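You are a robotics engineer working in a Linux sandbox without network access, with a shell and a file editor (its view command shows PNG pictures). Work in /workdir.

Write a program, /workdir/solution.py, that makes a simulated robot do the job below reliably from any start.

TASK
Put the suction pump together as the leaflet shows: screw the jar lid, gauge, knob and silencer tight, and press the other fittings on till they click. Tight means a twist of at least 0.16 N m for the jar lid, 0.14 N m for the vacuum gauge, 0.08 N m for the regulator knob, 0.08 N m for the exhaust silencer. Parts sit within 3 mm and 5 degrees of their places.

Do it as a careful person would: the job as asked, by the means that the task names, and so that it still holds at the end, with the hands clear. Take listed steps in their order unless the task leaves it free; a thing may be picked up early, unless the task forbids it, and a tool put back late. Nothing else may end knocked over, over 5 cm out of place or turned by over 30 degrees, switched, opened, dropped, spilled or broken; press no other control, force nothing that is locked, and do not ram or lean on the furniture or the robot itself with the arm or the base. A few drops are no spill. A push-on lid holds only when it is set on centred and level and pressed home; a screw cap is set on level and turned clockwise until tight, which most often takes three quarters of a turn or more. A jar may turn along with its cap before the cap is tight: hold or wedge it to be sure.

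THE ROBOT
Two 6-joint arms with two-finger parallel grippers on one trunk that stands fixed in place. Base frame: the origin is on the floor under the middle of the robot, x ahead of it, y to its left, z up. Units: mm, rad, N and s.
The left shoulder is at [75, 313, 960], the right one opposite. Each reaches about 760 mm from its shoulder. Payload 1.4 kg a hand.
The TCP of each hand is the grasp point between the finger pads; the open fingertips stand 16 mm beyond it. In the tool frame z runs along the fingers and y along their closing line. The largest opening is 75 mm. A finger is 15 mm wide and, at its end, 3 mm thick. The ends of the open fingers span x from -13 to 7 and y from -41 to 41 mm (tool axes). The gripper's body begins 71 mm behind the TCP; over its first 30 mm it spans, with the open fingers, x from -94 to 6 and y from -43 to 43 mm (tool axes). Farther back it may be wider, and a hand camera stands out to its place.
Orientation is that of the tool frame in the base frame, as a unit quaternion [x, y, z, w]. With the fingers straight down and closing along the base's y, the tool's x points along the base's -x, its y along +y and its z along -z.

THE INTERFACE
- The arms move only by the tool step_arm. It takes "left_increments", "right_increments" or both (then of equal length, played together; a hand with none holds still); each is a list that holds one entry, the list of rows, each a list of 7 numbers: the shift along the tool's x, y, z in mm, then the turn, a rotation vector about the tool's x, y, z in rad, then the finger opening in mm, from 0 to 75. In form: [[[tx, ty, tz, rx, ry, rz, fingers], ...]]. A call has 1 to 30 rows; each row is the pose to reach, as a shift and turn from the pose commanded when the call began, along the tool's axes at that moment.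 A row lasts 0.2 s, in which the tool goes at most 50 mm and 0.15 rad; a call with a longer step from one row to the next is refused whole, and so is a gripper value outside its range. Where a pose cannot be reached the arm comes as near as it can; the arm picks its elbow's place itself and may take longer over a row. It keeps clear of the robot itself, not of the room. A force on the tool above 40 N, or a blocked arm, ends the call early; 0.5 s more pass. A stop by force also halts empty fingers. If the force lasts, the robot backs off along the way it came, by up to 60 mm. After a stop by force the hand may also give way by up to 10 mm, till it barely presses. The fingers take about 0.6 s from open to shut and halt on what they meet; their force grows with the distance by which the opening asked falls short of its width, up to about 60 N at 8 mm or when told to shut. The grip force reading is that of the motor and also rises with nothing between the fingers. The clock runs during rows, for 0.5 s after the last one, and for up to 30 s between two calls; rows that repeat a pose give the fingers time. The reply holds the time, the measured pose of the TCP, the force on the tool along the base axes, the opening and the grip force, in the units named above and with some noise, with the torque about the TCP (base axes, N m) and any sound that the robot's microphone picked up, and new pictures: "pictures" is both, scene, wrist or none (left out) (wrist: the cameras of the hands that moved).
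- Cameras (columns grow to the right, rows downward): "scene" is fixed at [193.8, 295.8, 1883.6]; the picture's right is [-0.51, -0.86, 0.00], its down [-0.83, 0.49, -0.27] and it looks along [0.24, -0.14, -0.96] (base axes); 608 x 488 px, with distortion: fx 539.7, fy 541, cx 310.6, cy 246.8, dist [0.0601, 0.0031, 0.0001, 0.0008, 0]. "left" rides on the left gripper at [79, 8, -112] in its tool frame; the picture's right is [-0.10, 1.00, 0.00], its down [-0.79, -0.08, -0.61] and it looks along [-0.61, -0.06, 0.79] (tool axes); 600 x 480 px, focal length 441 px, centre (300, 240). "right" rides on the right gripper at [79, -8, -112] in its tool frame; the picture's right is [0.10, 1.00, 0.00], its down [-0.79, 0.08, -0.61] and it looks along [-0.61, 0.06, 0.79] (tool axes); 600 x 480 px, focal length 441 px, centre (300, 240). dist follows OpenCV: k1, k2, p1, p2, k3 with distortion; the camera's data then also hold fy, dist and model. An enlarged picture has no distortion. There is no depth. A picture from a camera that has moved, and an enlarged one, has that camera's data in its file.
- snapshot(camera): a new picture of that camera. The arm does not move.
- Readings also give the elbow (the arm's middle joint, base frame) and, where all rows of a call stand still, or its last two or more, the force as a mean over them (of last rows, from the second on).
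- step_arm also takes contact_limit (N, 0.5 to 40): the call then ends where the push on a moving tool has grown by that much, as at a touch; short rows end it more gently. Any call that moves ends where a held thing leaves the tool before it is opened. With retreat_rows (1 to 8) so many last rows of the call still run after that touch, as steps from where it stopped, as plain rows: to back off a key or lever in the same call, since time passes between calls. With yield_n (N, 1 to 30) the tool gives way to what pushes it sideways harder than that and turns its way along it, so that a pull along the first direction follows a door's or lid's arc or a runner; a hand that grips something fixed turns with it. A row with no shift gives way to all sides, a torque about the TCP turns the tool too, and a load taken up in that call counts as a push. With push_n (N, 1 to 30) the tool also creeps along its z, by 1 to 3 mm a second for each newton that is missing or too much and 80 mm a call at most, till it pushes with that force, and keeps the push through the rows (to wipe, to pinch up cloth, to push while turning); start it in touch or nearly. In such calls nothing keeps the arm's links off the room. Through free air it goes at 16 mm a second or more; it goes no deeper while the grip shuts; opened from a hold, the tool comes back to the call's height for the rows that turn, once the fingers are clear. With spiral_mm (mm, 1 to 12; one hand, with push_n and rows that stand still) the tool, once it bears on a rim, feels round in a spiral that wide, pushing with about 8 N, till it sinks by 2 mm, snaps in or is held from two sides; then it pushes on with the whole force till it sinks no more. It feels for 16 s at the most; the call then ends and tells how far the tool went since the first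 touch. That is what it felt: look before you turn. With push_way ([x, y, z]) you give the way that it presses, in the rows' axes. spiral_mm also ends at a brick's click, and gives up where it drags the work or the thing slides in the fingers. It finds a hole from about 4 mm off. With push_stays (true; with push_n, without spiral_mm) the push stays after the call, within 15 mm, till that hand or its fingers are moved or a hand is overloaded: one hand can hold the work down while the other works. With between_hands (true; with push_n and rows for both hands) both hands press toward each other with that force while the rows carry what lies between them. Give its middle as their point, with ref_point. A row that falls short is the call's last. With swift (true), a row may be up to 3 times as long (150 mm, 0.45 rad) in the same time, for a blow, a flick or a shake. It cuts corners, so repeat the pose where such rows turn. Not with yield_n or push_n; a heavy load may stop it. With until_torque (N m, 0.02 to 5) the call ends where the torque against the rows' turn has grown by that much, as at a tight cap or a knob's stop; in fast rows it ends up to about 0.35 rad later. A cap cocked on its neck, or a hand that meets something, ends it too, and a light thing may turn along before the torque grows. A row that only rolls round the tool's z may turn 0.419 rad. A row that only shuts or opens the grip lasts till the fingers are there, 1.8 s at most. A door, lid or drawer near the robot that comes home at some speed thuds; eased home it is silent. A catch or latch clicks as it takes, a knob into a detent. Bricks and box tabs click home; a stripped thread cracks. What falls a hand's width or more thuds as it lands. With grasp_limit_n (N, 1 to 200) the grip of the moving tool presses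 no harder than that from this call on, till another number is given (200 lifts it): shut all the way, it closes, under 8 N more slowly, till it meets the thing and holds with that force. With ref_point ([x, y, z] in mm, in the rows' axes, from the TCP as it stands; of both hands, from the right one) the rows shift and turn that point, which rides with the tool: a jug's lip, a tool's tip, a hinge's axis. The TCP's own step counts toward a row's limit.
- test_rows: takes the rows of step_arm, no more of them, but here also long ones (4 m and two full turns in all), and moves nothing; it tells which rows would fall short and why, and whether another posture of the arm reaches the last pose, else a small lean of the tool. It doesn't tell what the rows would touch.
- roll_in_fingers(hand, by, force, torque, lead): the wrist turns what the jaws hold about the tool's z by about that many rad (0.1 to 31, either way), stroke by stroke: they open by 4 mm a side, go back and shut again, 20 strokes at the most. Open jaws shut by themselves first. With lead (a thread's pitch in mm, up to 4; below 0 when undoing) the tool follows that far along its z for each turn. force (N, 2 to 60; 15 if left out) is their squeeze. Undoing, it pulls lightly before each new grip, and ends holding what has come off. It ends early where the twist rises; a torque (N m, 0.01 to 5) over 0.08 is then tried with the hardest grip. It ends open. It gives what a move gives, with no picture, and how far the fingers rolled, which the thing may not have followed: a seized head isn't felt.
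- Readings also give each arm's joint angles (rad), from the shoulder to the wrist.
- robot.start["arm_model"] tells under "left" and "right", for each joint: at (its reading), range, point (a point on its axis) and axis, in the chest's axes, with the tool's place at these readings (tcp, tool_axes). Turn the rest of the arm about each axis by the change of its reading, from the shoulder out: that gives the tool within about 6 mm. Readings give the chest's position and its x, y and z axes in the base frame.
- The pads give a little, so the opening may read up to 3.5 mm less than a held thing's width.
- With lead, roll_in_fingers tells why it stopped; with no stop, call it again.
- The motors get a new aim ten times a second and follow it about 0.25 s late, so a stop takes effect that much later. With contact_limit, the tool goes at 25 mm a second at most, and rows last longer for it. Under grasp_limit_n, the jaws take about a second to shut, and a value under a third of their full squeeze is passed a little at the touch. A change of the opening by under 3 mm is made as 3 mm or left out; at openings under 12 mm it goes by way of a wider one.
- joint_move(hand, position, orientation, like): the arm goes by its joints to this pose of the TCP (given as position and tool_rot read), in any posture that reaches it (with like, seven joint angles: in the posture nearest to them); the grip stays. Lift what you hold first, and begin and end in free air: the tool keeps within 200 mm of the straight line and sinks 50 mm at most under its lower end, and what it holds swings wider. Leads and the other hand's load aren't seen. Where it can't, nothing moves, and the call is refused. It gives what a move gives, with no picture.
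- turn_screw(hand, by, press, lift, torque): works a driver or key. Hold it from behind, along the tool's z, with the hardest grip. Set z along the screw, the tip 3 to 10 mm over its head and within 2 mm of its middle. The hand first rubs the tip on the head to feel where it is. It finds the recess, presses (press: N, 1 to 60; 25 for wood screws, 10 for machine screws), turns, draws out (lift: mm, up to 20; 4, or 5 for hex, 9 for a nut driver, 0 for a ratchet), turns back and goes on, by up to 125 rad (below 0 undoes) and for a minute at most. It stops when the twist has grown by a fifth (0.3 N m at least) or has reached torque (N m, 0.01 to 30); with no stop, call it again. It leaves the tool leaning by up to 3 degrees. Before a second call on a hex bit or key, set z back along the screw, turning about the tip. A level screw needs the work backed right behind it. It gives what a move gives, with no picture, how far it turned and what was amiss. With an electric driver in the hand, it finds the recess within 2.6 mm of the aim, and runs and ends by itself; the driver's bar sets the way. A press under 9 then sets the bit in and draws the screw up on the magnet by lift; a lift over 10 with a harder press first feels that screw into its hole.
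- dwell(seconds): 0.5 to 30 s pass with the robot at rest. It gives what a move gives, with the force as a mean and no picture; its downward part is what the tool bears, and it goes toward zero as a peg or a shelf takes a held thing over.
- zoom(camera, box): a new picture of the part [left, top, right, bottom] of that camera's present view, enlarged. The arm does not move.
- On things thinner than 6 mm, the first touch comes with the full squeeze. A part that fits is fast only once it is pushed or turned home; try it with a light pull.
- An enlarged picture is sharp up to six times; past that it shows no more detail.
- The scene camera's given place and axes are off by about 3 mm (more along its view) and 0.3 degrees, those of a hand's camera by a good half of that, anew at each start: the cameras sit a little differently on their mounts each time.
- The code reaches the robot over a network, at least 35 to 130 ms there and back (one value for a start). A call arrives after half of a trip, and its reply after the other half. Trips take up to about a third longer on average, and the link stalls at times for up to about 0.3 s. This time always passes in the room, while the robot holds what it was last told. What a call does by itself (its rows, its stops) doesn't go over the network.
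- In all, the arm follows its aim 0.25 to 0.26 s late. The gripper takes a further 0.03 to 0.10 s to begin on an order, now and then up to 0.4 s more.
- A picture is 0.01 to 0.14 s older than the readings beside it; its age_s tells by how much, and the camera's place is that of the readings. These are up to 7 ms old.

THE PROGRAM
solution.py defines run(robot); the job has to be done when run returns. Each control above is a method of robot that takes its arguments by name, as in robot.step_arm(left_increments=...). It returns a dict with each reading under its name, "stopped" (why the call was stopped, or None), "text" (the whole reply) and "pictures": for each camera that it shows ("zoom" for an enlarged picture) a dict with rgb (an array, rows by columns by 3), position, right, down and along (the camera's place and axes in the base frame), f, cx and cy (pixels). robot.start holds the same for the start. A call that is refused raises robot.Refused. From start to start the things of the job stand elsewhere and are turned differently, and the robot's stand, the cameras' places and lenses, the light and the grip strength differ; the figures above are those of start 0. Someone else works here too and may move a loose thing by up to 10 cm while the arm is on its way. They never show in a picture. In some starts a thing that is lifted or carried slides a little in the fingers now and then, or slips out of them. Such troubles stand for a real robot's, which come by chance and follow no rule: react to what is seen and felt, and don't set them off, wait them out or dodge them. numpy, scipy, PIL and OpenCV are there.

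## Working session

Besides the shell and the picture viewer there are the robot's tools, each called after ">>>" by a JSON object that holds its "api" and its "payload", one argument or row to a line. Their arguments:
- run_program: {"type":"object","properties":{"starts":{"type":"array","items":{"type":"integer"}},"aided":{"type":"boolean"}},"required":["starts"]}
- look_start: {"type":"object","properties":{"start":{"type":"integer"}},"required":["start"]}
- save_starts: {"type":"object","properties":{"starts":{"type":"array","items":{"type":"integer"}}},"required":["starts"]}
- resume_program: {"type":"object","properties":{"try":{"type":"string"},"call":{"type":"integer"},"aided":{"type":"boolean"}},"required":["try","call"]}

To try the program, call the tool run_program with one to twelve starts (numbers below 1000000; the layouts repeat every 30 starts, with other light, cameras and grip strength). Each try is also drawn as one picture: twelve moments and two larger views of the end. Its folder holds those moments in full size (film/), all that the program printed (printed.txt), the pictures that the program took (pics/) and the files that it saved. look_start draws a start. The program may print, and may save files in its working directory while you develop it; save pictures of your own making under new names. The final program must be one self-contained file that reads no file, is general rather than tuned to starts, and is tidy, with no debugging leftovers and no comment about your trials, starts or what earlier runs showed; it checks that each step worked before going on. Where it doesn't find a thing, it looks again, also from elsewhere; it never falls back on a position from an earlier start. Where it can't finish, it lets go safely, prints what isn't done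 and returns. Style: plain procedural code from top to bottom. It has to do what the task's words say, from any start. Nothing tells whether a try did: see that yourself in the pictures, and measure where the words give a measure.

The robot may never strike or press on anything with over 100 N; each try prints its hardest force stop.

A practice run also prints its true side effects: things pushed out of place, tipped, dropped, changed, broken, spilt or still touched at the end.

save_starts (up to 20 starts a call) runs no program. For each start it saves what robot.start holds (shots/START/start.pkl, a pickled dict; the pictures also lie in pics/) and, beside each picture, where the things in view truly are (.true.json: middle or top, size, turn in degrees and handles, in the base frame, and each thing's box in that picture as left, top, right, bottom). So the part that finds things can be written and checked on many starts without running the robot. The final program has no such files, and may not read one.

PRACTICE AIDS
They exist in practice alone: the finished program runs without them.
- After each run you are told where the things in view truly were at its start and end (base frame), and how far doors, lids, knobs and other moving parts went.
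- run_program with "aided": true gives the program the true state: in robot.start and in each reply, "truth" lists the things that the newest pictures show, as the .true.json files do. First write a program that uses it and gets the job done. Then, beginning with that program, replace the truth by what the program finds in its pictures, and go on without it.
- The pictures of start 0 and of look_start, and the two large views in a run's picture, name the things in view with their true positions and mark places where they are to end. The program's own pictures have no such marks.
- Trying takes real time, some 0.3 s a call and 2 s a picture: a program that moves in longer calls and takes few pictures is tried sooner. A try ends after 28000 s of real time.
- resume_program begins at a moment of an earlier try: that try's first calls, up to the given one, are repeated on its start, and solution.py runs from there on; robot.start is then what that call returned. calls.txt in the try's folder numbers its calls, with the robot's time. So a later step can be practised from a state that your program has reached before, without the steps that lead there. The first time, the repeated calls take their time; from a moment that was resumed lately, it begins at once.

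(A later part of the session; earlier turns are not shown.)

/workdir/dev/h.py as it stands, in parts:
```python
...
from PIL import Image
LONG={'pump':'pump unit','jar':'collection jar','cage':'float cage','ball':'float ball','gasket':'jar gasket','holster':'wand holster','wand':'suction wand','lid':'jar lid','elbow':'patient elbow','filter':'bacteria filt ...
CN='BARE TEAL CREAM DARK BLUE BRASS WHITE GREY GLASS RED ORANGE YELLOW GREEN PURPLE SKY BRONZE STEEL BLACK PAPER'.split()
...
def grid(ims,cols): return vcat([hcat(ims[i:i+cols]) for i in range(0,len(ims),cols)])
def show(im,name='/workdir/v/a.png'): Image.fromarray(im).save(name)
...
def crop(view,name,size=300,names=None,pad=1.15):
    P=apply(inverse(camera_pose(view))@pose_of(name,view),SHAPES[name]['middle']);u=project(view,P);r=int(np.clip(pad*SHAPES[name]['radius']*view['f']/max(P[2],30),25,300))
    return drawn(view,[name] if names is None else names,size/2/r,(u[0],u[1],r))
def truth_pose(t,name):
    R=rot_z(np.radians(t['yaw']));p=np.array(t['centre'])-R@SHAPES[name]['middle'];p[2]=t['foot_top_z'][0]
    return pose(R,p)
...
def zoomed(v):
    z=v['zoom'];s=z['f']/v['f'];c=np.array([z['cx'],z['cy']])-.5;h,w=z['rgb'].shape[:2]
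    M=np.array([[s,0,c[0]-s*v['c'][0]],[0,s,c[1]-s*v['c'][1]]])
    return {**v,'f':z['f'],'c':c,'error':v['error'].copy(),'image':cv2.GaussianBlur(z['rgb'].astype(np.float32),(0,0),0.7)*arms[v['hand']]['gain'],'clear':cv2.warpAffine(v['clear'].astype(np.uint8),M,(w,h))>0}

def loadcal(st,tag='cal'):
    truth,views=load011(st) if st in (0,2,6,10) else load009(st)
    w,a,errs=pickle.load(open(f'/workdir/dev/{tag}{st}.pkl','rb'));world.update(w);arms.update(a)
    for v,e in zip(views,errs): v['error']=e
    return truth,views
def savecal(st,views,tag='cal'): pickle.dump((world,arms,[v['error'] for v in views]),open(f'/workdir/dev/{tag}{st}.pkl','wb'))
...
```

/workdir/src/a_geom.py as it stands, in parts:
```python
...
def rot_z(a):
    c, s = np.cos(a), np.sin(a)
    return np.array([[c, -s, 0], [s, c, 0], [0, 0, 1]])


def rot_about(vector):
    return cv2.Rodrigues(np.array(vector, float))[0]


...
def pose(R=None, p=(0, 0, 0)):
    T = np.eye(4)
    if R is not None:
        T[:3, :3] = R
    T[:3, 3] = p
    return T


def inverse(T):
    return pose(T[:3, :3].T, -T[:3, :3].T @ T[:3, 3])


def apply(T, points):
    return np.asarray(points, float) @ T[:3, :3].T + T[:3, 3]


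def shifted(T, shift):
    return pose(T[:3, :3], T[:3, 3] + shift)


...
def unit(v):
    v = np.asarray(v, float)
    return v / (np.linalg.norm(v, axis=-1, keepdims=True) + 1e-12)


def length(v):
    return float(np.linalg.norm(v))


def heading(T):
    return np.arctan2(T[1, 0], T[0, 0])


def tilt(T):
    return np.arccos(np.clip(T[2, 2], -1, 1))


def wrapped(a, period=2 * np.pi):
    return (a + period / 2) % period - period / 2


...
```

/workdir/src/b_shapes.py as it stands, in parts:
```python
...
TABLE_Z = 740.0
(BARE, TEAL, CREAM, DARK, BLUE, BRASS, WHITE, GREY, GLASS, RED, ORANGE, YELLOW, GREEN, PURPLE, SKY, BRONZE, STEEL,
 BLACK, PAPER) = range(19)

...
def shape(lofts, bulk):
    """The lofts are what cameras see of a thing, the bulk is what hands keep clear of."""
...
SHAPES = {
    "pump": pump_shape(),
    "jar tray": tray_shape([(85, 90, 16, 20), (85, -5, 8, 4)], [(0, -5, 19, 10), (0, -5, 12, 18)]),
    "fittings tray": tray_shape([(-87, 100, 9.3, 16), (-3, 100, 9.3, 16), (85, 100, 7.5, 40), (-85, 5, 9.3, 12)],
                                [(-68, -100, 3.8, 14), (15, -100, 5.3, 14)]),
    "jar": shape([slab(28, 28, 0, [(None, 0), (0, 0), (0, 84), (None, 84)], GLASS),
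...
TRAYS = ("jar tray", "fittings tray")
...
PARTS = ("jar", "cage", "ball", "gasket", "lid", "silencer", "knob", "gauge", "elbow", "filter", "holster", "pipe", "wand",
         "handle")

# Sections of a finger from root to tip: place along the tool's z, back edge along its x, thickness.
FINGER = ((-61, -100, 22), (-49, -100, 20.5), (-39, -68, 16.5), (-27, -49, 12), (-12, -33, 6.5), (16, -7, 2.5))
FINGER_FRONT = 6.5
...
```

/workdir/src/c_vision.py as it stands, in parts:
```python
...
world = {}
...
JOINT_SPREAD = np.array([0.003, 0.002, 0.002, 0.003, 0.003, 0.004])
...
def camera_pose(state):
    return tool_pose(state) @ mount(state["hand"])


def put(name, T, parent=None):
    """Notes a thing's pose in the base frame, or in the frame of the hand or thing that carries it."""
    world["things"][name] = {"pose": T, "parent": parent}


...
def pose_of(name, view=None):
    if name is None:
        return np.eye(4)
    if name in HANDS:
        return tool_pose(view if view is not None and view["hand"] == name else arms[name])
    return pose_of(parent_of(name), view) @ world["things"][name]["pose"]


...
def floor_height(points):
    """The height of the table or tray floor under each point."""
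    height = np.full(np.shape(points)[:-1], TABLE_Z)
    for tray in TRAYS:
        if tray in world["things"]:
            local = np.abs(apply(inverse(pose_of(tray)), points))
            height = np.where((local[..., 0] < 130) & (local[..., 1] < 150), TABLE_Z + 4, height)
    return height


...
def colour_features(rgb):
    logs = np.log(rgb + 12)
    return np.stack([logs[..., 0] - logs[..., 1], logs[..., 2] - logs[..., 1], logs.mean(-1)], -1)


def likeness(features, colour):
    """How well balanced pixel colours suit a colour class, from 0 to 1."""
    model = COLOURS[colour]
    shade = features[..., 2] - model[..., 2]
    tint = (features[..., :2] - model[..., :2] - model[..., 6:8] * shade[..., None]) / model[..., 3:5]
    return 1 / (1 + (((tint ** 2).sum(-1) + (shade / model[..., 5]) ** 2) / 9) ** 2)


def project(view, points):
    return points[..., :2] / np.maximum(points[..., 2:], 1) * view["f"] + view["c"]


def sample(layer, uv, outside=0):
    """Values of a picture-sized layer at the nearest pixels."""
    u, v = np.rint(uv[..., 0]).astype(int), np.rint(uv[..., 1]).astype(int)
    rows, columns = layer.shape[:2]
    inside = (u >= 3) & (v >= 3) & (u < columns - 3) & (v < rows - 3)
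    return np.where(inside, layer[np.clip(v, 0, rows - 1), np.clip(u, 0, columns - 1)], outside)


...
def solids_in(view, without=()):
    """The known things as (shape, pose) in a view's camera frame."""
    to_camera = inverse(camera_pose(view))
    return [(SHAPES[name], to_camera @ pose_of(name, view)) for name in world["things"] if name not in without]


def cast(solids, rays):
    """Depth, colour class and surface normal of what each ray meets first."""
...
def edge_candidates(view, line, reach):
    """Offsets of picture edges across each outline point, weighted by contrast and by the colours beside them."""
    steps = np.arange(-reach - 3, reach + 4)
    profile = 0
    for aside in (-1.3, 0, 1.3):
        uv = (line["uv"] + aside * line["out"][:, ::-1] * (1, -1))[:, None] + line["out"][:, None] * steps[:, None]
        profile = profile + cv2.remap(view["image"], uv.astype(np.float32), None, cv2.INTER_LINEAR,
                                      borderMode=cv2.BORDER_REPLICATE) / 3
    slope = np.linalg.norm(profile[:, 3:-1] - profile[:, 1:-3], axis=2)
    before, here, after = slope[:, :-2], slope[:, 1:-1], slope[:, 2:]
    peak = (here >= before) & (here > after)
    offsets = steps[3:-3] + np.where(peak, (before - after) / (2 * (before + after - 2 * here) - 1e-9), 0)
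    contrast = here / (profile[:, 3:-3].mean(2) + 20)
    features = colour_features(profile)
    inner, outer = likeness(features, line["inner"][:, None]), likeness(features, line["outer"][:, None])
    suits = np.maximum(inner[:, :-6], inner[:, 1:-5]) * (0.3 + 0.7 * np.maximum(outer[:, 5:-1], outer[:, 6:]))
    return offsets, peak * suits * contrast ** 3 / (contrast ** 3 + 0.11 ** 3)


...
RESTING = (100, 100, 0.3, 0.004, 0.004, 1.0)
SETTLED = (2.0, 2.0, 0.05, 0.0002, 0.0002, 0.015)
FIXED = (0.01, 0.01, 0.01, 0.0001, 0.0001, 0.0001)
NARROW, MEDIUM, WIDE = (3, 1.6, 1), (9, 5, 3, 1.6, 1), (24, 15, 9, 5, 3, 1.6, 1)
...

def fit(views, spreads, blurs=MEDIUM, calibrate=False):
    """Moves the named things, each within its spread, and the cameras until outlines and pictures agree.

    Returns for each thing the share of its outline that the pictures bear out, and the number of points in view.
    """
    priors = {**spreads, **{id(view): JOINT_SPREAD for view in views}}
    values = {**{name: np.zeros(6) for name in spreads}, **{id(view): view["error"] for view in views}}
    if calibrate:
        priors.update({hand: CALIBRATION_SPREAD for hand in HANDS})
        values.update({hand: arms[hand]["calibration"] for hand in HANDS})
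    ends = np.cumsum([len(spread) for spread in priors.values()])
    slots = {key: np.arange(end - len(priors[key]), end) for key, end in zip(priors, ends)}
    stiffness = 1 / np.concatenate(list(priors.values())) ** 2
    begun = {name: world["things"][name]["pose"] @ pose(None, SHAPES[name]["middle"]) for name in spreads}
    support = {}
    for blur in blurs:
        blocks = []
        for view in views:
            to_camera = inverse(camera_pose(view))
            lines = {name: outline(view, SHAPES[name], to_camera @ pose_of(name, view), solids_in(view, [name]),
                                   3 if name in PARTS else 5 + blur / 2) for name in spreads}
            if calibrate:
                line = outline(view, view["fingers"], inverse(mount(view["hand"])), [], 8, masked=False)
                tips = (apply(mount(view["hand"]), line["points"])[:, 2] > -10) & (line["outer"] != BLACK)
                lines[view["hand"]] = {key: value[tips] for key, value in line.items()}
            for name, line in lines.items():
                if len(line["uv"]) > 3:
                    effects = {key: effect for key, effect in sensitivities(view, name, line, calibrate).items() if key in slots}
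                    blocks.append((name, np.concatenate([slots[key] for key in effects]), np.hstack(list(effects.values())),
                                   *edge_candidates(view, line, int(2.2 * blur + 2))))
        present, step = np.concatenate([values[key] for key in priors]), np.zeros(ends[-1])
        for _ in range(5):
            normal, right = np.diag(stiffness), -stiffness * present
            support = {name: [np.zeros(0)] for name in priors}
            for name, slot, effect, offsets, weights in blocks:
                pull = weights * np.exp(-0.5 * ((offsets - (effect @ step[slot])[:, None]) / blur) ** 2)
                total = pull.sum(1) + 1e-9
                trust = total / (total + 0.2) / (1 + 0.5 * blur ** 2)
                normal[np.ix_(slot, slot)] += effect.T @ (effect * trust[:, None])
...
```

View /workdir/v/a.png

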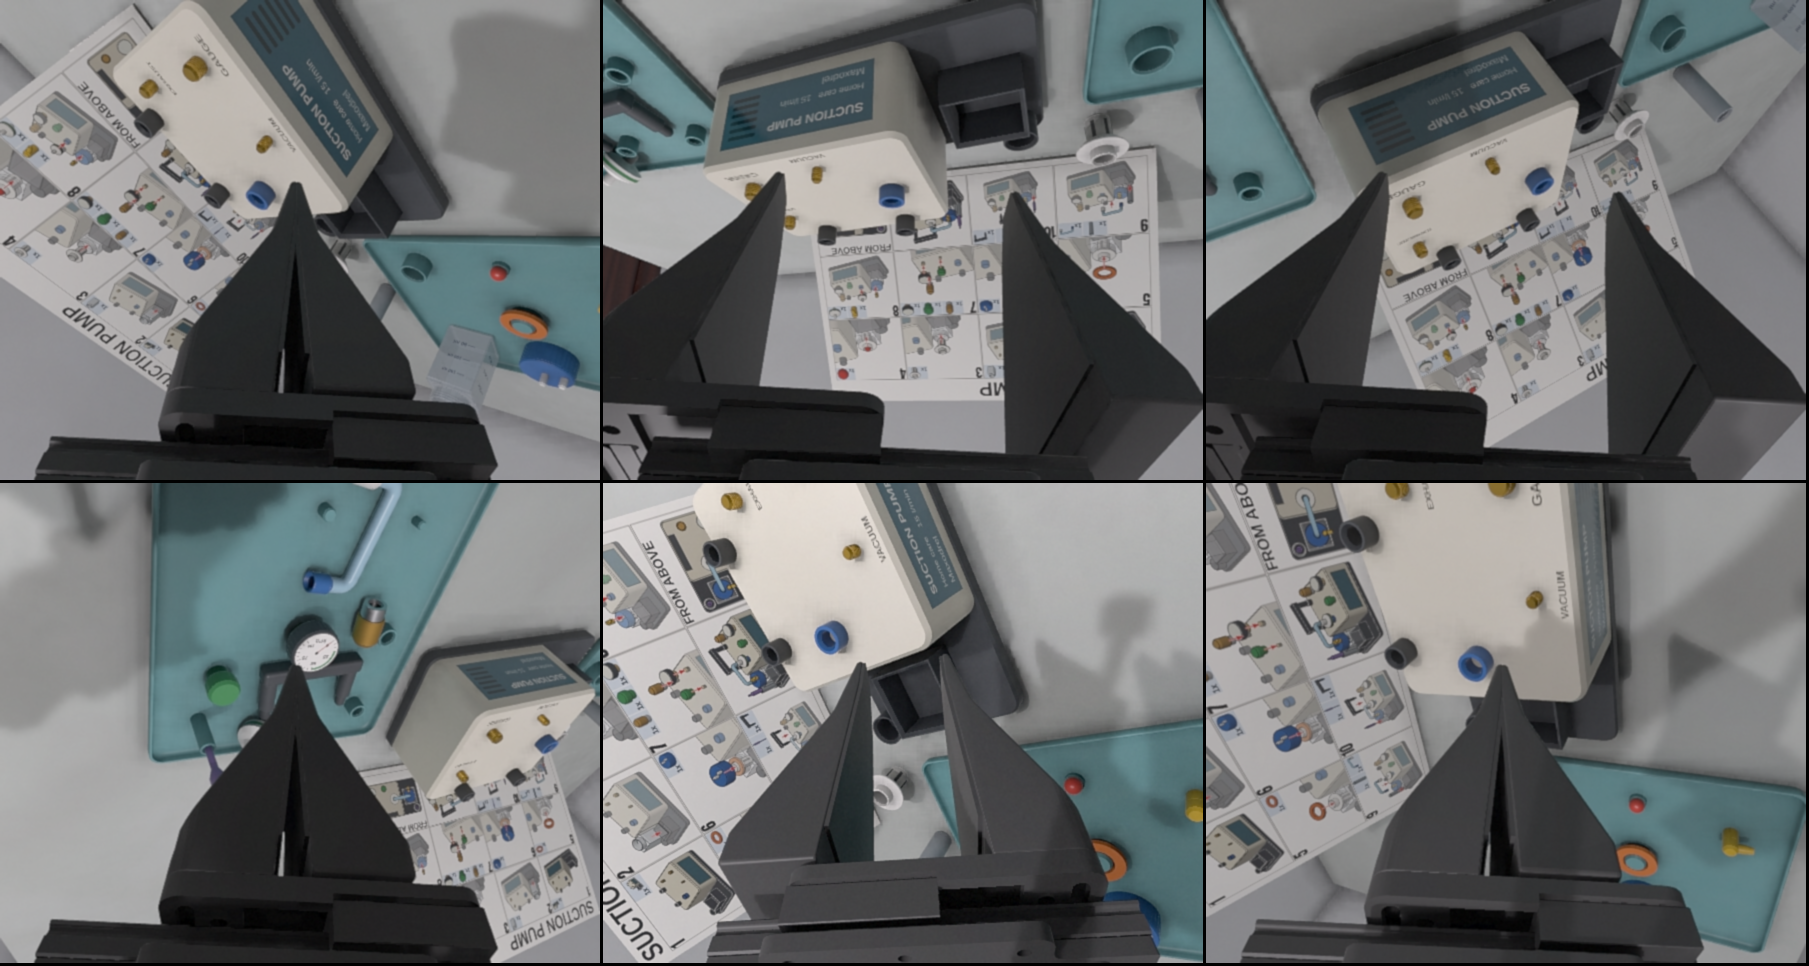

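```bash
cd /workdir && ls shots/3 shots/3/pics | head; python - <<'E'
import json,glob,pickle,re
seen={}
for f in sorted(glob.glob('runs/0[01][19]_start*/z.pkl')):
    try: t=pickle.load(open(f,'rb'))[0]
    except: continue
    l=t.get('suction pump leaflet')
    if l: print(f,l,t['jar tray']['centre'][:2],t['pump unit']['centre'][:2])
E
grep -l leaflet -r shots runs --include=*.json | head -3
```

```text
shots/3:
pics
start.pkl

shots/3/pics:
000_left.json
000_left.png
000_left.true.json
000_right.json
000_right.png
runs/009_start11/z.pkl {'name': 'suction pump leaflet', 'centre': [754.0, 208.0, 873.0], 'size': [420.0, 193.0, 265.0], 'yaw': -84.0, 'tilt': 0, 'foot_top_z': [740.0, 1005.0]} [394.0, 455.0] [346.0, 140.0]
runs/009_start15/z.pkl {'name': 'suction pump leaflet', 'centre': [707.0, 166.0, 873.0], 'size': [420.0, 193.0, 265.0], 'yaw': -92.0, 'tilt': 0, 'foot_top_z': [740.0, 1005.0]} [330.0, 421.0] [427.0, 141.0]
runs/009_start7/z.pkl {'name': 'suction pump leaflet', 'centre': [747.0, 3.0, 873.0], 'size': [420.0, 193.0, 265.0], 'yaw': -99.0, 'tilt': 0, 'foot_top_z': [740.0, 1005.0]} [408.0, 339.0] [382.0, 15.0]
runs/009_start8/z.pkl {'name': 'suction pump leaflet', 'centre': [689.0, 234.0, 873.0], 'size': [420.0, 193.0, 265.0], 'yaw': -88.0, 'tilt': 0, 'foot_top_z': [740.0, 1005.0]} [326.0, 478.0] [404.0, 151.0]
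runs/011_start10/z.pkl {'name': 'suction pump leaflet', 'centre': [794.0, 63.0, 873.0], 'size': [420.0, 193.0, 265.0], 'yaw': -93.0, 'tilt': 0, 'foot_top_z': [740.0, 1005.0]} [442.0, 316.0] [507.0, 21.0]
runs/011_start2/z.pkl {'name': 'suction pump leaflet', 'centre': [741.0, 43.0, 873.0], 'size': [420.0, 193.0, 265.0], 'yaw': -93.0, 'tilt': 0, 'foot_top_z': [740.0, 1005.0]} [396.0, 297.0] [493.0, -3.0]
```

```bash
cd /workdir && cat > src/b2_colours.py <<'E'

# For each colour class, in logarithms: red over green, blue over green and brightness, then the spreads of these.
COLOURS = np.array([
    (-0.005, 0.000, 4.45, 0.008, 0.007, 0.28),  # bare
    (-0.310, 0.040, 4.15, 0.050, 0.012, 0.30),  # teal
    (0.030, -0.052, 4.50, 0.015, 0.014, 0.35),  # cream
    (-0.020, 0.030, 3.45, 0.025, 0.025, 0.30),  # dark
    (-0.390, 0.420, 3.85, 0.125, 0.075, 0.40),  # blue
    (0.240, -0.750, 4.05, 0.040, 0.170, 0.40),  # brass
    (0.022, 0.003, 4.55, 0.010, 0.008, 0.38),  # white
    (-0.055, 0.050, 4.00, 0.025, 0.011, 0.28),  # grey
    (-0.070, 0.058, 4.38, 0.035, 0.011, 0.17),  # glass
    (0.920, -0.080, 3.90, 0.160, 0.040, 0.30),  # red
    (0.570, -0.510, 4.10, 0.080, 0.080, 0.28),  # orange
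    (0.170, -0.850, 4.13, 0.050, 0.220, 0.40),  # yellow
    (-0.570, -0.360, 3.80, 0.110, 0.075, 0.36),  # green
    (0.130, 0.400, 4.05, 0.065, 0.060, 0.28),  # purple
    (-0.180, 0.110, 4.42, 0.030, 0.018, 0.32),  # sky
    (0.300, -0.700, 4.00, 0.060, 0.170, 0.35),  # bronze
    (-0.020, 0.020, 4.30, 0.050, 0.030, 0.50),  # steel
    (-0.010, 0.010, 3.40, 0.025, 0.020, 0.27),  # black
])
E
python - <<'E'
s=open('/workdir/src/c_vision.py').read()
a=s.index("def likeness");b=s.index("def project")
s=s[:a]+'''def likeness(features, colour, slack):
    """How well balanced pixel colours suit a colour class, from 0 to 1."""
    model = COLOURS[colour].astype(np.float32)
    return 1 / (1 + (((features - model[..., :3]) ** 2 / (model[..., 3:] ** 2 + slack ** 2)).sum(-1) / 9) ** 2)


'''+s[b:]
s=s.replace('''likeness(features, line["inner"][:, None]), likeness(features, line["outer"][:, None])''','''(likeness(features, line[side][:, None], 0.025) for side in ("inner", "outer"))''')
s=s.replace('''    """The height of the table or tray floor under each point."""
    height = np.full(np.shape(points)[:-1], TABLE_Z)
    for tray in TRAYS:
        if tray in world["things"]:
            local = np.abs(apply(inverse(pose_of(tray)), points))
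            height = np.where((local[..., 0] < 130) & (local[..., 1] < 150), TABLE_Z + 4, height)
''','''    """The height of the table, tray floor or pump under each point."""
    height = np.full(np.shape(points)[:-1], TABLE_Z)
    for name, k in (("jar tray", 0), ("fittings tray", 0), ("pump", 0), ("pump", 1)):
        if name in world["things"]:
            box = SHAPES[name]["bulk"][k]
            over = (np.abs(apply(inverse(pose_of(name)), points) - box[:3])[..., :2] < box[3:5]).all(-1)
            height = np.where(over, TABLE_Z + box[2] + box[5], height)
''')
s+='''

# ---------------------------------------------------------------- searching for things


def evidence(view, name):
    """For each colour of a thing, a picture that is positive where it shows, negative where not and 0 where hidden."""
    features = colour_features(cv2.GaussianBlur(view["image"], (0, 0), 1.2))
    open_to_view = view["clear"].astype(np.uint8)
    for solid, T in solids_in(view, TRAYS + (name,)):
        for first, last in solid["groups"]:
            corners = apply(T, solid["quads"][first:last, 0])
            if corners[:, 2].min() > 20:
                cv2.fillConvexPoly(open_to_view, cv2.convexHull(np.rint(project(view, corners)).astype(np.int32)), 0)
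    ground = {colour: likeness(features, colour, 0.004) for colour in (BARE, TEAL)}
    layers = {}
    for colour in set(SHAPES[name]["colour"]):
        own = likeness(features, colour, 0.004)
        rival = sum(value for other, value in ground.items() if other != colour)
        layers[colour] = (own / (own + rival + 0.2) - 0.42) * open_to_view
    return layers


def resting_pose(name, R, place, lift=0):
    """A thing's pose when it lies turned by R with its middle over a place."""
    solid = SHAPES[name]
    floor = floor_height(np.r_[place[:2], 0]) if name in PARTS else TABLE_Z
    return pose(R, np.r_[place[:2] - (R @ solid["middle"])[:2], floor + lift - (solid["corners"] @ R[2]).min()])


def coverage(view, layers, solid, T, shifts):
    """How much of its own colours a shape would cover in a view at pose T, for each shift."""
    to_camera = inverse(camera_pose(view))
    middle = apply(to_camera @ T, solid["middle"])
    span = np.linspace(-1.1, 1.1, 19) * solid["radius"] / middle[2]
    rays = np.stack(np.meshgrid(span, span, [0]), -1).reshape(-1, 3) + middle / middle[2]
    depth, colour, _ = cast([(solid, to_camera @ T)], rays)
    points = rays * depth[:, None] + (shifts @ to_camera[:3, :3].T)[:, None]
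    return sum(sample(layer, project(view, points[:, colour == c])).sum(1) for c, layer in layers.items())


def best_views(views, point, count):
    """The nearest views in which a point is not behind the fingers."""
    seen = [(view, apply(inverse(camera_pose(view)), point)) for view in views]
    seen = [(view, inside) for view, inside in seen if inside[2] > 50 and sample(view["clear"], project(view, inside), False)]
    return [view for view, inside in sorted(seen, key=lambda item: length(item[1]))[:count]]


def guesses(name, views):
    """Likely poses of a thing, best first, from where its colours lie in the views."""
    solid, kind = SHAPES[name], KINDS[name]
    layers = {id(view): evidence(view, name) for view in views}
    cells = np.stack(np.meshgrid(np.arange(130, 800, 5.0), np.arange(-620, 760, 5.0), [0]), -1)[:, :, 0]
    floor = floor_height(cells) if name in PARTS else TABLE_Z
    span = np.linspace(-1, 1, 13) * (6 + 0.4 * solid["radius"])
    shifts = np.stack(np.meshgrid(span, span, [0]), -1).reshape(-1, 3)
    found = []
    for R, lift in kind["rests"]:
        core = R @ solid["quads"][solid["colour"] == kind["colour"]].mean((0, 1))
        cells[..., 2] = floor + lift + core[2] - (solid["corners"] @ R[2]).min()
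        votes = [sample(layers[id(view)][kind["colour"]], project(view, apply(inverse(camera_pose(view)), cells)))
                 for view in views]
        votes = (np.sum(votes, 0) - 0.4) / (np.count_nonzero(votes, 0) + 1)
        votes = cv2.GaussianBlur(np.maximum(votes + 0.25, 0) ** 2, (0, 0), solid["radius"] / 14)
        period = 2 * np.pi if R[2, 2] < 0.999 else kind["period"]
        yaws = np.linspace(0, period, int(period * min(solid["radius"], 70) / 12) + 1, endpoint=False)
        for _ in range(3):
            if votes.max() < 0.004:
                break
            peak = cells.reshape(-1, 3)[votes.argmax()].copy()
            votes[(np.linalg.norm((cells - peak)[..., :2], axis=2) < solid["radius"] + 10) | (votes < votes.max() / 4)] = 0
            near = best_views(views, peak, 4)
            trials = [resting_pose(name, rot_z(yaw) @ R, peak - rot_z(yaw) @ (core - R @ solid["middle"]), lift) for yaw in yaws]
            scores = np.array([sum((coverage(view, layers[id(view)], solid, T, shifts) for view in near), np.zeros(len(shifts)))
                               for T in trials]) / (len(near) + 1)
            best = scores.max(1)
            tops = np.flatnonzero((best >= np.roll(best, 1)) & (best >= np.roll(best, -1)) & (best > 0))
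            found += [(best[k], shifted(trials[k], shifts[scores[k].argmax()])) for k in tops[np.argsort(-best[tops])[:2]]]
    return [T for score, T in sorted(found, key=lambda item: -item[0]) if score > 0.5 * max(score for score, _ in found)]


def find(name, views):
    """Searches the views for a loose part and notes where it is. Returns whether it was found."""
    world["things"].pop(name, None)
    results = []
    for T in guesses(name, views)[:6]:
        near = [{**view, "error": view["error"].copy()} for view in best_views(views, apply(T, SHAPES[name]["middle"]), 4)]
        put(name, T)
        fit(near, {name: RESTING}, MEDIUM[:-1], steady=True)
        share, count = fit(near, {name: LEANING if len(near) > 1 else RESTING}, NARROW, steady=True)[name]
        results.append((share * count / (count + 10), pose_of(name)))
        del world["things"][name]
    share, T = max(results, key=lambda item: item[0], default=(0, None))
    world["debug"] = [(round(float(s), 2), round(float(np.degrees(tilt(T)))), T[:2, 3].round().tolist()) for s, T in results]
    if share > KINDS[name]["proof"]:
        put(name, T)
    return name in world["things"]
'''
s=s.replace("def fit(views, spreads, blurs=MEDIUM, calibrate=False):","def fit(views, spreads, blurs=MEDIUM, calibrate=False, steady=False):").replace("{id(view): JOINT_SPREAD for view in views}","{id(view): JOINT_SPREAD / (8 if steady else 1) for view in views}")
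s=s.replace('''    support = {}
    for blur in blurs:''','''    origin = np.concatenate([values[key] for key in priors]) * steady
    support = {}
    for blur in blurs:''').replace("np.concatenate([values[key] for key in priors]), np.zeros(ends[-1])","np.concatenate([values[key] for key in priors]) - origin, np.zeros(ends[-1])")
s=s.replace("SETTLED =","LEANING = (10, 10, 2, 0.04, 0.04, 0.3)\nSETTLED =")
s=s.replace('''    priors = {**spreads,''','''    if not views:
        return {name: (0, 0) for name in spreads}
    priors = {**spreads,''')
open('/workdir/src/c_vision.py','w').write(s)
s=open('/workdir/src/b_shapes.py').read()
s=s.replace(" BLACK, PAPER) = range(19)"," BLACK) = range(18)")
s=s.replace('''
# Sections of a finger''','''

def kind(colour, fold, leans=(), lifts=(), proof=0.25):
    """A thing's main colour, its symmetry about its axis (0 if round), how it may lie, and how much outline proves it."""
    rests = [(np.eye(3), lift) for lift in (0,) + lifts] + [(rot_about(np.radians((*lean, 0))), 0) for lean in leans]
    return {"colour": colour, "period": 2 * np.pi / fold if fold else 0, "rests": rests, "proof": proof}


KINDS = {
    "pump": kind(CREAM, 1), "jar tray": kind(TEAL, 2), "fittings tray": kind(TEAL, 2),
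    "jar": kind(GLASS, 4, ((90, 0),)), "cage": kind(WHITE, 0, ((71, 0), (132, 0), (180, 0))), "ball": kind(RED, 0),
    "gasket": kind(ORANGE, 0, (), (10,)), "lid": kind(BLUE, 1, ((90, 0), (-152, 0))),
    "silencer": kind(BRONZE, 0, ((90, 0), (180, 0))), "knob": kind(GREEN, 0, ((90, 0), (180, 0))),
    "gauge": kind(WHITE, 0, ((90, 0),)), "elbow": kind(YELLOW, 1, ((0, 90), (0, -90))),
    "filter": kind(WHITE, 0, ((45, 0), (132, 0))), "holster": kind(GREY, 0, ((90, 0),)),
    "pipe": kind(SKY, 1, ((96, 0), (-96, 0))), "wand": kind(PURPLE, 0, ((90, 0),)), "handle": kind(DARK, 2, ((88, 0), (180, 0))),
}

# Sections of a finger''')
open('/workdir/src/b_shapes.py','w').write(s)
E
cat >> dev/h.py <<'E'
ORDER=('ball','gasket','lid','elbow','knob','wand','silencer','pipe','gauge','handle','filter','cage','jar','holster')
def versus(truth,n):
    t=truth[LONG[n]];tray='jar tray' if t['centre'][1]>100 else 'fittings tray';G=truth_pose(truth[tray],tray)@inverse(pose_of(tray))
    T=G@pose_of(n);d=apply(T,SHAPES[n]['middle'])-t['centre']
    return d,np.degrees(tilt(T))-t.get('tilt',0),np.degrees(wrapped(heading(T)-np.radians(t['yaw']),KINDS[n]['period'])) if KINDS[n]['period'] else 0
E
cat > dev/find1.py <<'E'
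exec(open('/workdir/dev/h.py').read())
for st in map(int,sys.argv[1:]):
    truth,allv=loadcal(st);views=allv[::3] if len(allv)>30 else allv
    for n in PARTS: world['things'].pop(n,None)
    o=[];t0=time.time()
    for n in ORDER:
        ok=find(n,views)
        if ok:
            d,dt,dy=versus(truth,n);o.append('%s %.2f'%(n[:4],max(world['debug'])[0]))
        if not ok or length(d)>4 or abs(dt)>4 or abs(dy)>6: print('  !',st,n,(d,round(dt),round(dy)) if ok else '',truth[LONG[n]]['centre'],truth[LONG[n]].get('tilt'),world['debug'])
    print(st,round(time.time()-t0),*o)
    savecal(st,allv,'all')
E
(python dev/find1.py 0 2 1 3 > /tmp/o1 2>&1 &  python dev/find1.py 6 10 9 11 >/tmp/o2 2>&1; wait); cat /tmp/o1 /tmp/o2
```

```text
  ! 0 handle  [570.0, -99.0, 775.0] 3 [(0.11, 2, [148.0, -48.0]), (0.11, 3, [134.0, -27.0]), (0.1, 87, [165.0, -24.0]), (0.12, 179, [119.0, -25.0]), (0.12, 179, [118.0, -22.0]), (0.14, 4, [163.0, -81.0])]
  ! 0 cage (array([98.33, -5.02,  3.75]), 129, 0) [619.0, 381.0, 764.0] 0 [(0.22, 69, [777.0, 383.0]), (0.3, 178, [743.0, 382.0]), (0.3, 179, [743.0, 382.0]), (0.31, 129, [710.0, 374.0]), (0.23, 72, [730.0, 418.0]), (0.23, 11, [748.0, 380.0])]
0 29 ball 0.72 gask 0.48 lid 0.60 elbo 0.67 knob 0.67 wand 0.60 sile 0.41 pipe 0.57 gaug 0.36 filt 0.37 cage 0.31 jar 0.37 hols 0.73
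  ! 2 elbow  [296.0, 234.0, 757.0] 0 [(0.13, 88, [375.0, -247.0]), (0.11, 90, [398.0, -237.0]), (0.15, 90, [396.0, -240.0]), (0.15, 86, [369.0, -244.0]), (0.15, 0, [388.0, -237.0]), (0.14, 5, [376.0, -238.0])]
  ! 2 pipe (array([ 0.13, -0.55, -2.56]), 5, 0) [302.0, -277.0, 752.0] 97 [(0.47, 102, [295.0, -302.0])]
  ! 2 handle  [453.0, -278.0, 752.0] 88 [(0.17, 88, [184.0, 175.0]), (0.07, 176, [157.0, 199.0]), (0.06, 178, [154.0, 198.0]), (0.07, 178, [155.0, 194.0]), (0.07, 175, [158.0, 199.0]), (0.18, 89, [184.0, 145.0])]
  ! 2 filter  [509.0, -324.0, 763.0] 45 [(0.19, 127, [741.0, -174.0]), (0.16, 46, [761.0, -146.0]), (0.16, 52, [676.0, 136.0]), (0.16, 125, [643.0, 148.0]), (0.16, 132, [747.0, -17.0]), (0.19, 1, [655.0, 144.0])]
  ! 2 cage (array([ 76.22, -54.92,  -4.18]), 179, 0) [591.0, 189.0, 764.0] 0 [(0.26, 69, [774.0, -138.0]), (0.22, 130, [727.0, -160.0]), (0.24, 64, [712.0, -159.0]), (0.22, 5, [730.0, -157.0]), (0.26, 179, [665.0, 134.0]), (0.26, 179, [665.0, 135.0])]
2 28 ball 0.66 gask 0.55 lid 0.55 knob 0.63 wand 0.66 sile 0.34 pipe 0.47 gaug 0.35 cage 0.26 jar 0.49 hols 0.67
  ! 1 elbow (array([  56.43, -611.48,   -1.12]), 2, 87) [402.0, 290.0, 757.0] 0 [(0.17, 87, [474.0, -309.0]), (0.24, 94, [455.0, -308.0]), (0.15, 89, [467.0, -333.0]), (0.28, 86, [463.0, -332.0]), (0.35, 2, [466.0, -312.0]), (0.26, 1, [466.0, -312.0])]
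  ! 1 gauge  [554.0, -253.0, 759.0] 0 [(0.21, 88, [770.0, 4.0]), (0.09, 11, [473.0, -258.0]), (0.13, 93, [774.0, -83.0])]
  ! 1 handle  [639.0, -173.0, 775.0] 3 [(0.07, 0, [126.0, 190.0]), (0.07, 1, [122.0, 298.0]), (0.13, 176, [112.0, 284.0]), (0.13, 177, [113.0, 282.0]), (0.09, 1, [125.0, 129.0]), (0.07, 2, [111.0, 296.0])]
  ! 1 cage (array([ 196.52, -262.35,   -3.71]), 144, 0) [581.0, 309.0, 768.0] 0 [(0.36, 176, [784.0, 51.0]), (0.37, 176, [784.0, 52.0]), (0.45, 144, [795.0, 49.0]), (0.38, 68, [775.0, 72.0]), (0.08, 2, [222.0, 26.0]), (0.06, 133, [244.0, 37.0])]
1 23 ball 0.76 gask 0.51 lid 0.59 elbo 0.35 knob 0.64 wand 0.68 sile 0.47 pipe 0.65 filt 0.39 cage 0.45 jar 0.44 hols 0.77
  ! 3 gasket (array([ 2.68,  0.59, -5.27]), 1, 0) [436.0, 444.0, 756.0] 0 [(0.53, 1, [448.0, 444.0]), (0.5, 0, [446.0, 444.0])]
  ! 3 elbow  [343.0, 379.0, 757.0] 0 [(0.17, 90, [439.0, -66.0]), (0.18, 88, [426.0, -62.0]), (0.2, 90, [435.0, -85.0]), (0.12, 89, [418.0, -81.0]), (0.15, 3, [424.0, -74.0]), (0.14, 5, [430.0, -89.0])]
  ! 3 handle  [507.0, -228.0, 752.0] 88 [(0.06, 0, [118.0, 353.0]), (0.05, 0, [117.0, 324.0]), (0.12, 180, [122.0, 334.0]), (0.12, 180, [122.0, 333.0]), (0.06, 0, [118.0, 330.0]), (0.02, 0, [93.0, 414.0])]
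  ! 3 cage (array([  79.62, -287.04,   -2.52]), 72, 0) [641.0, 378.0, 764.0] 0 [(0.36, 72, [725.0, 114.0]), (0.32, 70, [728.0, 62.0]), (0.34, 171, [741.0, 90.0]), (0.36, 174, [741.0, 90.0]), (0.3, 72, [761.0, 140.0]), (0.32, 177, [743.0, 167.0])]
3 23 ball 0.74 gask 0.53 lid 0.55 knob 0.62 wand 0.60 sile 0.48 pipe 0.58 gaug 0.35 filt 0.38 cage 0.36 jar 0.48 hols 0.76
  ! 6 gasket (array([ 1.67, -0.33, -3.75]), 1, 0) [501.0, 401.0, 756.0] 0 [(0.51, 1, [502.0, 403.0]), (0.52, 1, [503.0, 403.0]), (0.5, 1, [502.0, 403.0]), (0.52, 1, [503.0, 403.0])]
  ! 6 elbow  [404.0, 342.0, 757.0] 0 [(0.14, 89, [549.0, -327.0]), (0.16, 2, [552.0, -323.0]), (0.14, 92, [574.0, -312.0]), (0.17, 89, [556.0, -331.0]), (0.11, 89, [561.0, -307.0]), (0.15, 1, [559.0, -312.0])]
  ! 6 handle  [601.0, -124.0, 775.0] 3 [(0.12, 0, [173.0, -135.0]), (0.14, 0, [168.0, -127.0]), (0.06, 88, [281.0, -133.0]), (0.1, 95, [264.0, -129.0]), (0.04, 180, [175.0, -143.0]), (0.05, 180, [175.0, -144.0])]
  ! 6 filter  [492.0, -283.0, 767.0] 0 [(0.21, 137, [755.0, 48.0]), (0.2, 45, [777.0, 53.0]), (0.18, 3, [761.0, 26.0]), (0.17, 130, [745.0, 8.0]), (0.2, 46, [777.0, -4.0]), (0.18, 132, [754.0, -87.0])]
  ! 6 cage (array([  98.42, -149.41,   -0.69]), 140, 0) [671.0, 360.0, 764.0] 0 [(0.27, 129, [738.0, 214.0]), (0.37, 140, [785.0, 214.0]), (0.19, 13, [768.0, 213.0]), (0.29, 71, [759.0, 55.0]), (0.26, 129, [744.0, 56.0]), (0.31, 134, [773.0, 21.0])]
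6 29 ball 0.69 gask 0.52 lid 0.60 knob 0.57 wand 0.66 sile 0.44 pipe 0.41 gaug 0.36 cage 0.37 jar 0.33 hols 0.69
  ! 10 gasket (array([ 0.94, -1.75, -5.98]), 1, 0) [437.0, 316.0, 756.0] 0 [(0.58, 1, [438.0, 320.0]), (0.49, 1, [437.0, 321.0]), (0.58, 1, [438.0, 320.0]), (0.49, 1, [437.0, 321.0]), (0.49, 1, [437.0, 321.0])]
  ! 10 elbow  [339.0, 258.0, 757.0] 0 [(0.17, 5, [395.0, -152.0]), (0.14, 86, [397.0, -168.0]), (0.12, 88, [386.0, -144.0]), (0.23, 87, [393.0, -172.0]), (0.14, 92, [405.0, -150.0]), (0.17, 2, [392.0, -168.0])]
  ! 10 handle  [553.0, -205.0, 777.0] 0 [(0.07, 88, [188.0, -125.0]), (0.05, 88, [236.0, -165.0]), (0.14, 91, [228.0, -170.0]), (0.09, 2, [170.0, -158.0]), (0.14, 88, [184.0, -127.0]), (0.12, 3, [98.0, 178.0])]
  ! 10 filter  [411.0, -368.0, 767.0] 0 [(0.16, 56, [733.0, 170.0]), (0.16, 123, [697.0, 174.0]), (0.19, 125, [692.0, 81.0]), (0.24, 43, [731.0, 93.0]), (0.21, 2, [711.0, 175.0]), (0.22, 3, [701.0, -26.0])]
  ! 10 cage (array([  77.06, -238.  ,    1.57]), 131, 0) [637.0, 393.0, 764.0] 0 [(0.29, 174, [720.0, 164.0]), (0.29, 174, [720.0, 164.0]), (0.28, 131, [692.0, 180.0]), (0.31, 67, [714.0, 203.0]), (0.27, 69, [749.0, 168.0]), (0.41, 131, [733.0, 163.0])]
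10 27 ball 0.74 gask 0.58 lid 0.65 knob 0.66 wand 0.69 sile 0.46 pipe 0.47 gaug 0.33 cage 0.41 jar 0.52 hols 0.71
  ! 9 elbow (array([ 127.97, -468.12,   -0.03]), 1, -40) [403.0, 290.0, 757.0] 0 [(0.18, 90, [530.0, -160.0]), (0.17, 89, [538.0, -182.0]), (0.27, 1, [528.0, -180.0]), (0.23, 95, [519.0, -179.0]), (0.22, 97, [516.0, -169.0]), (0.23, 2, [524.0, -165.0])]
  ! 9 knob (array([ 0.21,  0.16, -4.23]), 9, 0) [367.0, -251.0, 758.0] 0 [(0.52, 9, [360.0, -249.0]), (0.33, 170, [358.0, -250.0]), (0.31, 176, [360.0, -252.0]), (0.22, 92, [378.0, -255.0]), (0.21, 91, [361.0, -265.0])]
  ! 9 gauge  [551.0, -262.0, 759.0] 0 [(0.14, 84, [779.0, -12.0]), (0.12, 98, [797.0, -115.0])]
  ! 9 handle  [541.0, -361.0, 775.0] 3 [(0.09, 1, [134.0, 288.0]), (0.08, 177, [109.0, 318.0]), (0.09, 180, [107.0, 318.0]), (0.11, 1, [162.0, 333.0]), (0.24, 3, [259.0, 235.0]), (0.19, 84, [220.0, 214.0])]
  ! 9 filter  [465.0, -191.0, 767.0] 0 [(0.21, 130, [759.0, 3.0]), (0.2, 51, [790.0, 14.0]), (0.17, 45, [774.0, -124.0]), (0.19, 137, [778.0, -93.0]), (0.23, 5, [768.0, 12.0]), (0.21, 1, [773.0, -103.0])]
  ! 9 cage (array([ 208.34, -335.38,   -4.36]), 131, 0) [571.0, 350.0, 768.0] 0 [(0.33, 70, [764.0, 47.0]), (0.33, 74, [768.0, -7.0]), (0.39, 131, [788.0, 22.0]), (0.31, 177, [773.0, 27.0]), (0.33, 169, [775.0, 26.0]), (0.3, 125, [743.0, 25.0])]
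9 23 ball 0.70 gask 0.47 lid 0.57 elbo 0.27 knob 0.52 wand 0.55 sile 0.48 pipe 0.51 cage 0.39 jar 0.37 hols 0.73
  ! 11 gasket (array([ 1.7 ,  0.55, -5.47]), 1, 0) [389.0, 455.0, 756.0] 0 [(0.51, 1, [387.0, 459.0]), (0.51, 1, [387.0, 459.0]), (0.58, 1, [388.0, 460.0])]
  ! 11 elbow (array([ 237.08, -554.38,   -2.17]), 2, -79) [292.0, 396.0, 757.0] 0 [(0.18, 94, [515.0, -150.0]), (0.23, 2, [518.0, -148.0]), (0.23, 89, [537.0, -163.0]), (0.13, 90, [515.0, -152.0]), (0.13, 90, [539.0, -161.0]), (0.26, 2, [530.0, -160.0])]
  ! 11 pipe (array([ 0.56,  0.15, -0.4 ]), -6, 0) [380.0, -163.0, 752.0] 97 [(0.5, 91, [404.0, -153.0])]
  ! 11 gauge  [457.0, -202.0, 759.0] 0 [(0.1, 14, [423.0, -56.0]), (0.21, 91, [677.0, 157.0]), (0.25, 8, [457.0, -203.0])]
  ! 11 handle  [523.0, -62.0, 752.0] 88 [(0.2, 5, [163.0, -196.0]), (0.04, 0, [112.0, -320.0]), (0.08, 1, [169.0, -222.0]), (0.18, 179, [133.0, -194.0]), (0.19, 179, [132.0, -189.0]), (0.15, 180, [132.0, -263.0])]
  ! 11 cage (array([  84.11, -187.39,    1.26]), 137, 0) [584.0, 394.0, 764.0] 0 [(0.31, 130, [633.0, 284.0]), (0.3, 172, [672.0, 213.0]), (0.29, 170, [672.0, 214.0]), (0.26, 70, [697.0, 204.0]), (0.3, 74, [627.0, 413.0]), (0.41, 137, [683.0, 213.0])]
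11 24 ball 0.77 gask 0.58 lid 0.54 elbo 0.26 knob 0.55 wand 0.65 sile 0.39 pipe 0.50 filt 0.39 cage 0.41 jar 0.46 hols 0.73
```

```bash
cd /workdir && cat > dev/zooms.py <<'E'
"""collect per-part zoom instances with fitted poses -> /tmp/zooms.pkl"""
exec(open('/workdir/dev/h.py').read())
Z={n:[] for n in PARTS};A={}
for st in (0,2,6,10):
    truth,views=loadcal(st);w=pickle.load(open(f'dev/all{st}.pkl','rb'))[0]
    for n in PARTS:
        if n in ('silencer','pipe') and n not in world['things']: put(n,w['things'][n]['pose'])
    if st in (0,6):
        t=truth['carrying handle'];put('handle',shifted(pose_of('fittings tray')@inverse(truth_pose(truth['fittings tray'],'fittings tray'))@truth_pose(t,'handle'),(0,0,2)));fit(views,{'handle':LEANING},steady=True)
    A[st]=pickle.dumps((world,arms))
    for n in PARTS:
        if n not in world['things']: continue
        for v in views:
            if v['zoom'] is None: continue
            z=zoomed(v);del z['zoom']
            P=apply(inverse(camera_pose(z))@pose_of(n),SHAPES[n]['corners'])
            if sample(z['clear'],project(z,P),False).mean()>.8 and P[:,2].mean()<420:
                z['image']=z['image'].astype(np.float16);Z[n].append((st,z))
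pickle.dump((Z,A),open('/tmp/zooms.pkl','wb'));print({n:len(z) for n,z in Z.items()})
E
python dev/zooms.py
cat > dev/zshow.py <<'E'
exec(open('/workdir/dev/h.py').read())
Z,A=pickle.load(open('/tmp/zooms.pkl','rb'));ims=[]
for n in sys.argv[1:]:
    L=[]
    for st,z in Z[n]:
        w,a=pickle.loads(A[st]);world.update(w);arms.update(a);z['image']=z['image'].astype(np.float32)
        d=unit(apply(inverse(pose_of(n)),camera_pose(z)[:3,3]));fit([z],{n:(1,1,.1,.001,.001,.01)},(3,2,1),steady=True)
        L.append((d[2],crop(z,n,300,pad=.95)))
    L.sort(key=lambda x:x[0]);ims+=[L[i][1] for i in (0,1,len(L)*2//3)]
show(grid(ims,6))
E
rm -f v/a.png; python dev/zshow.py jar cage gasket lid silencer knob gauge elbow filter holster pipe wand handle
```

```text
{'jar': 9, 'cage': 17, 'ball': 15, 'gasket': 23, 'lid': 19, 'silencer': 31, 'knob': 33, 'gauge': 24, 'elbow': 12, 'filter': 16, 'holster': 13, 'pipe': 15, 'wand': 14, 'handle': 8}
```

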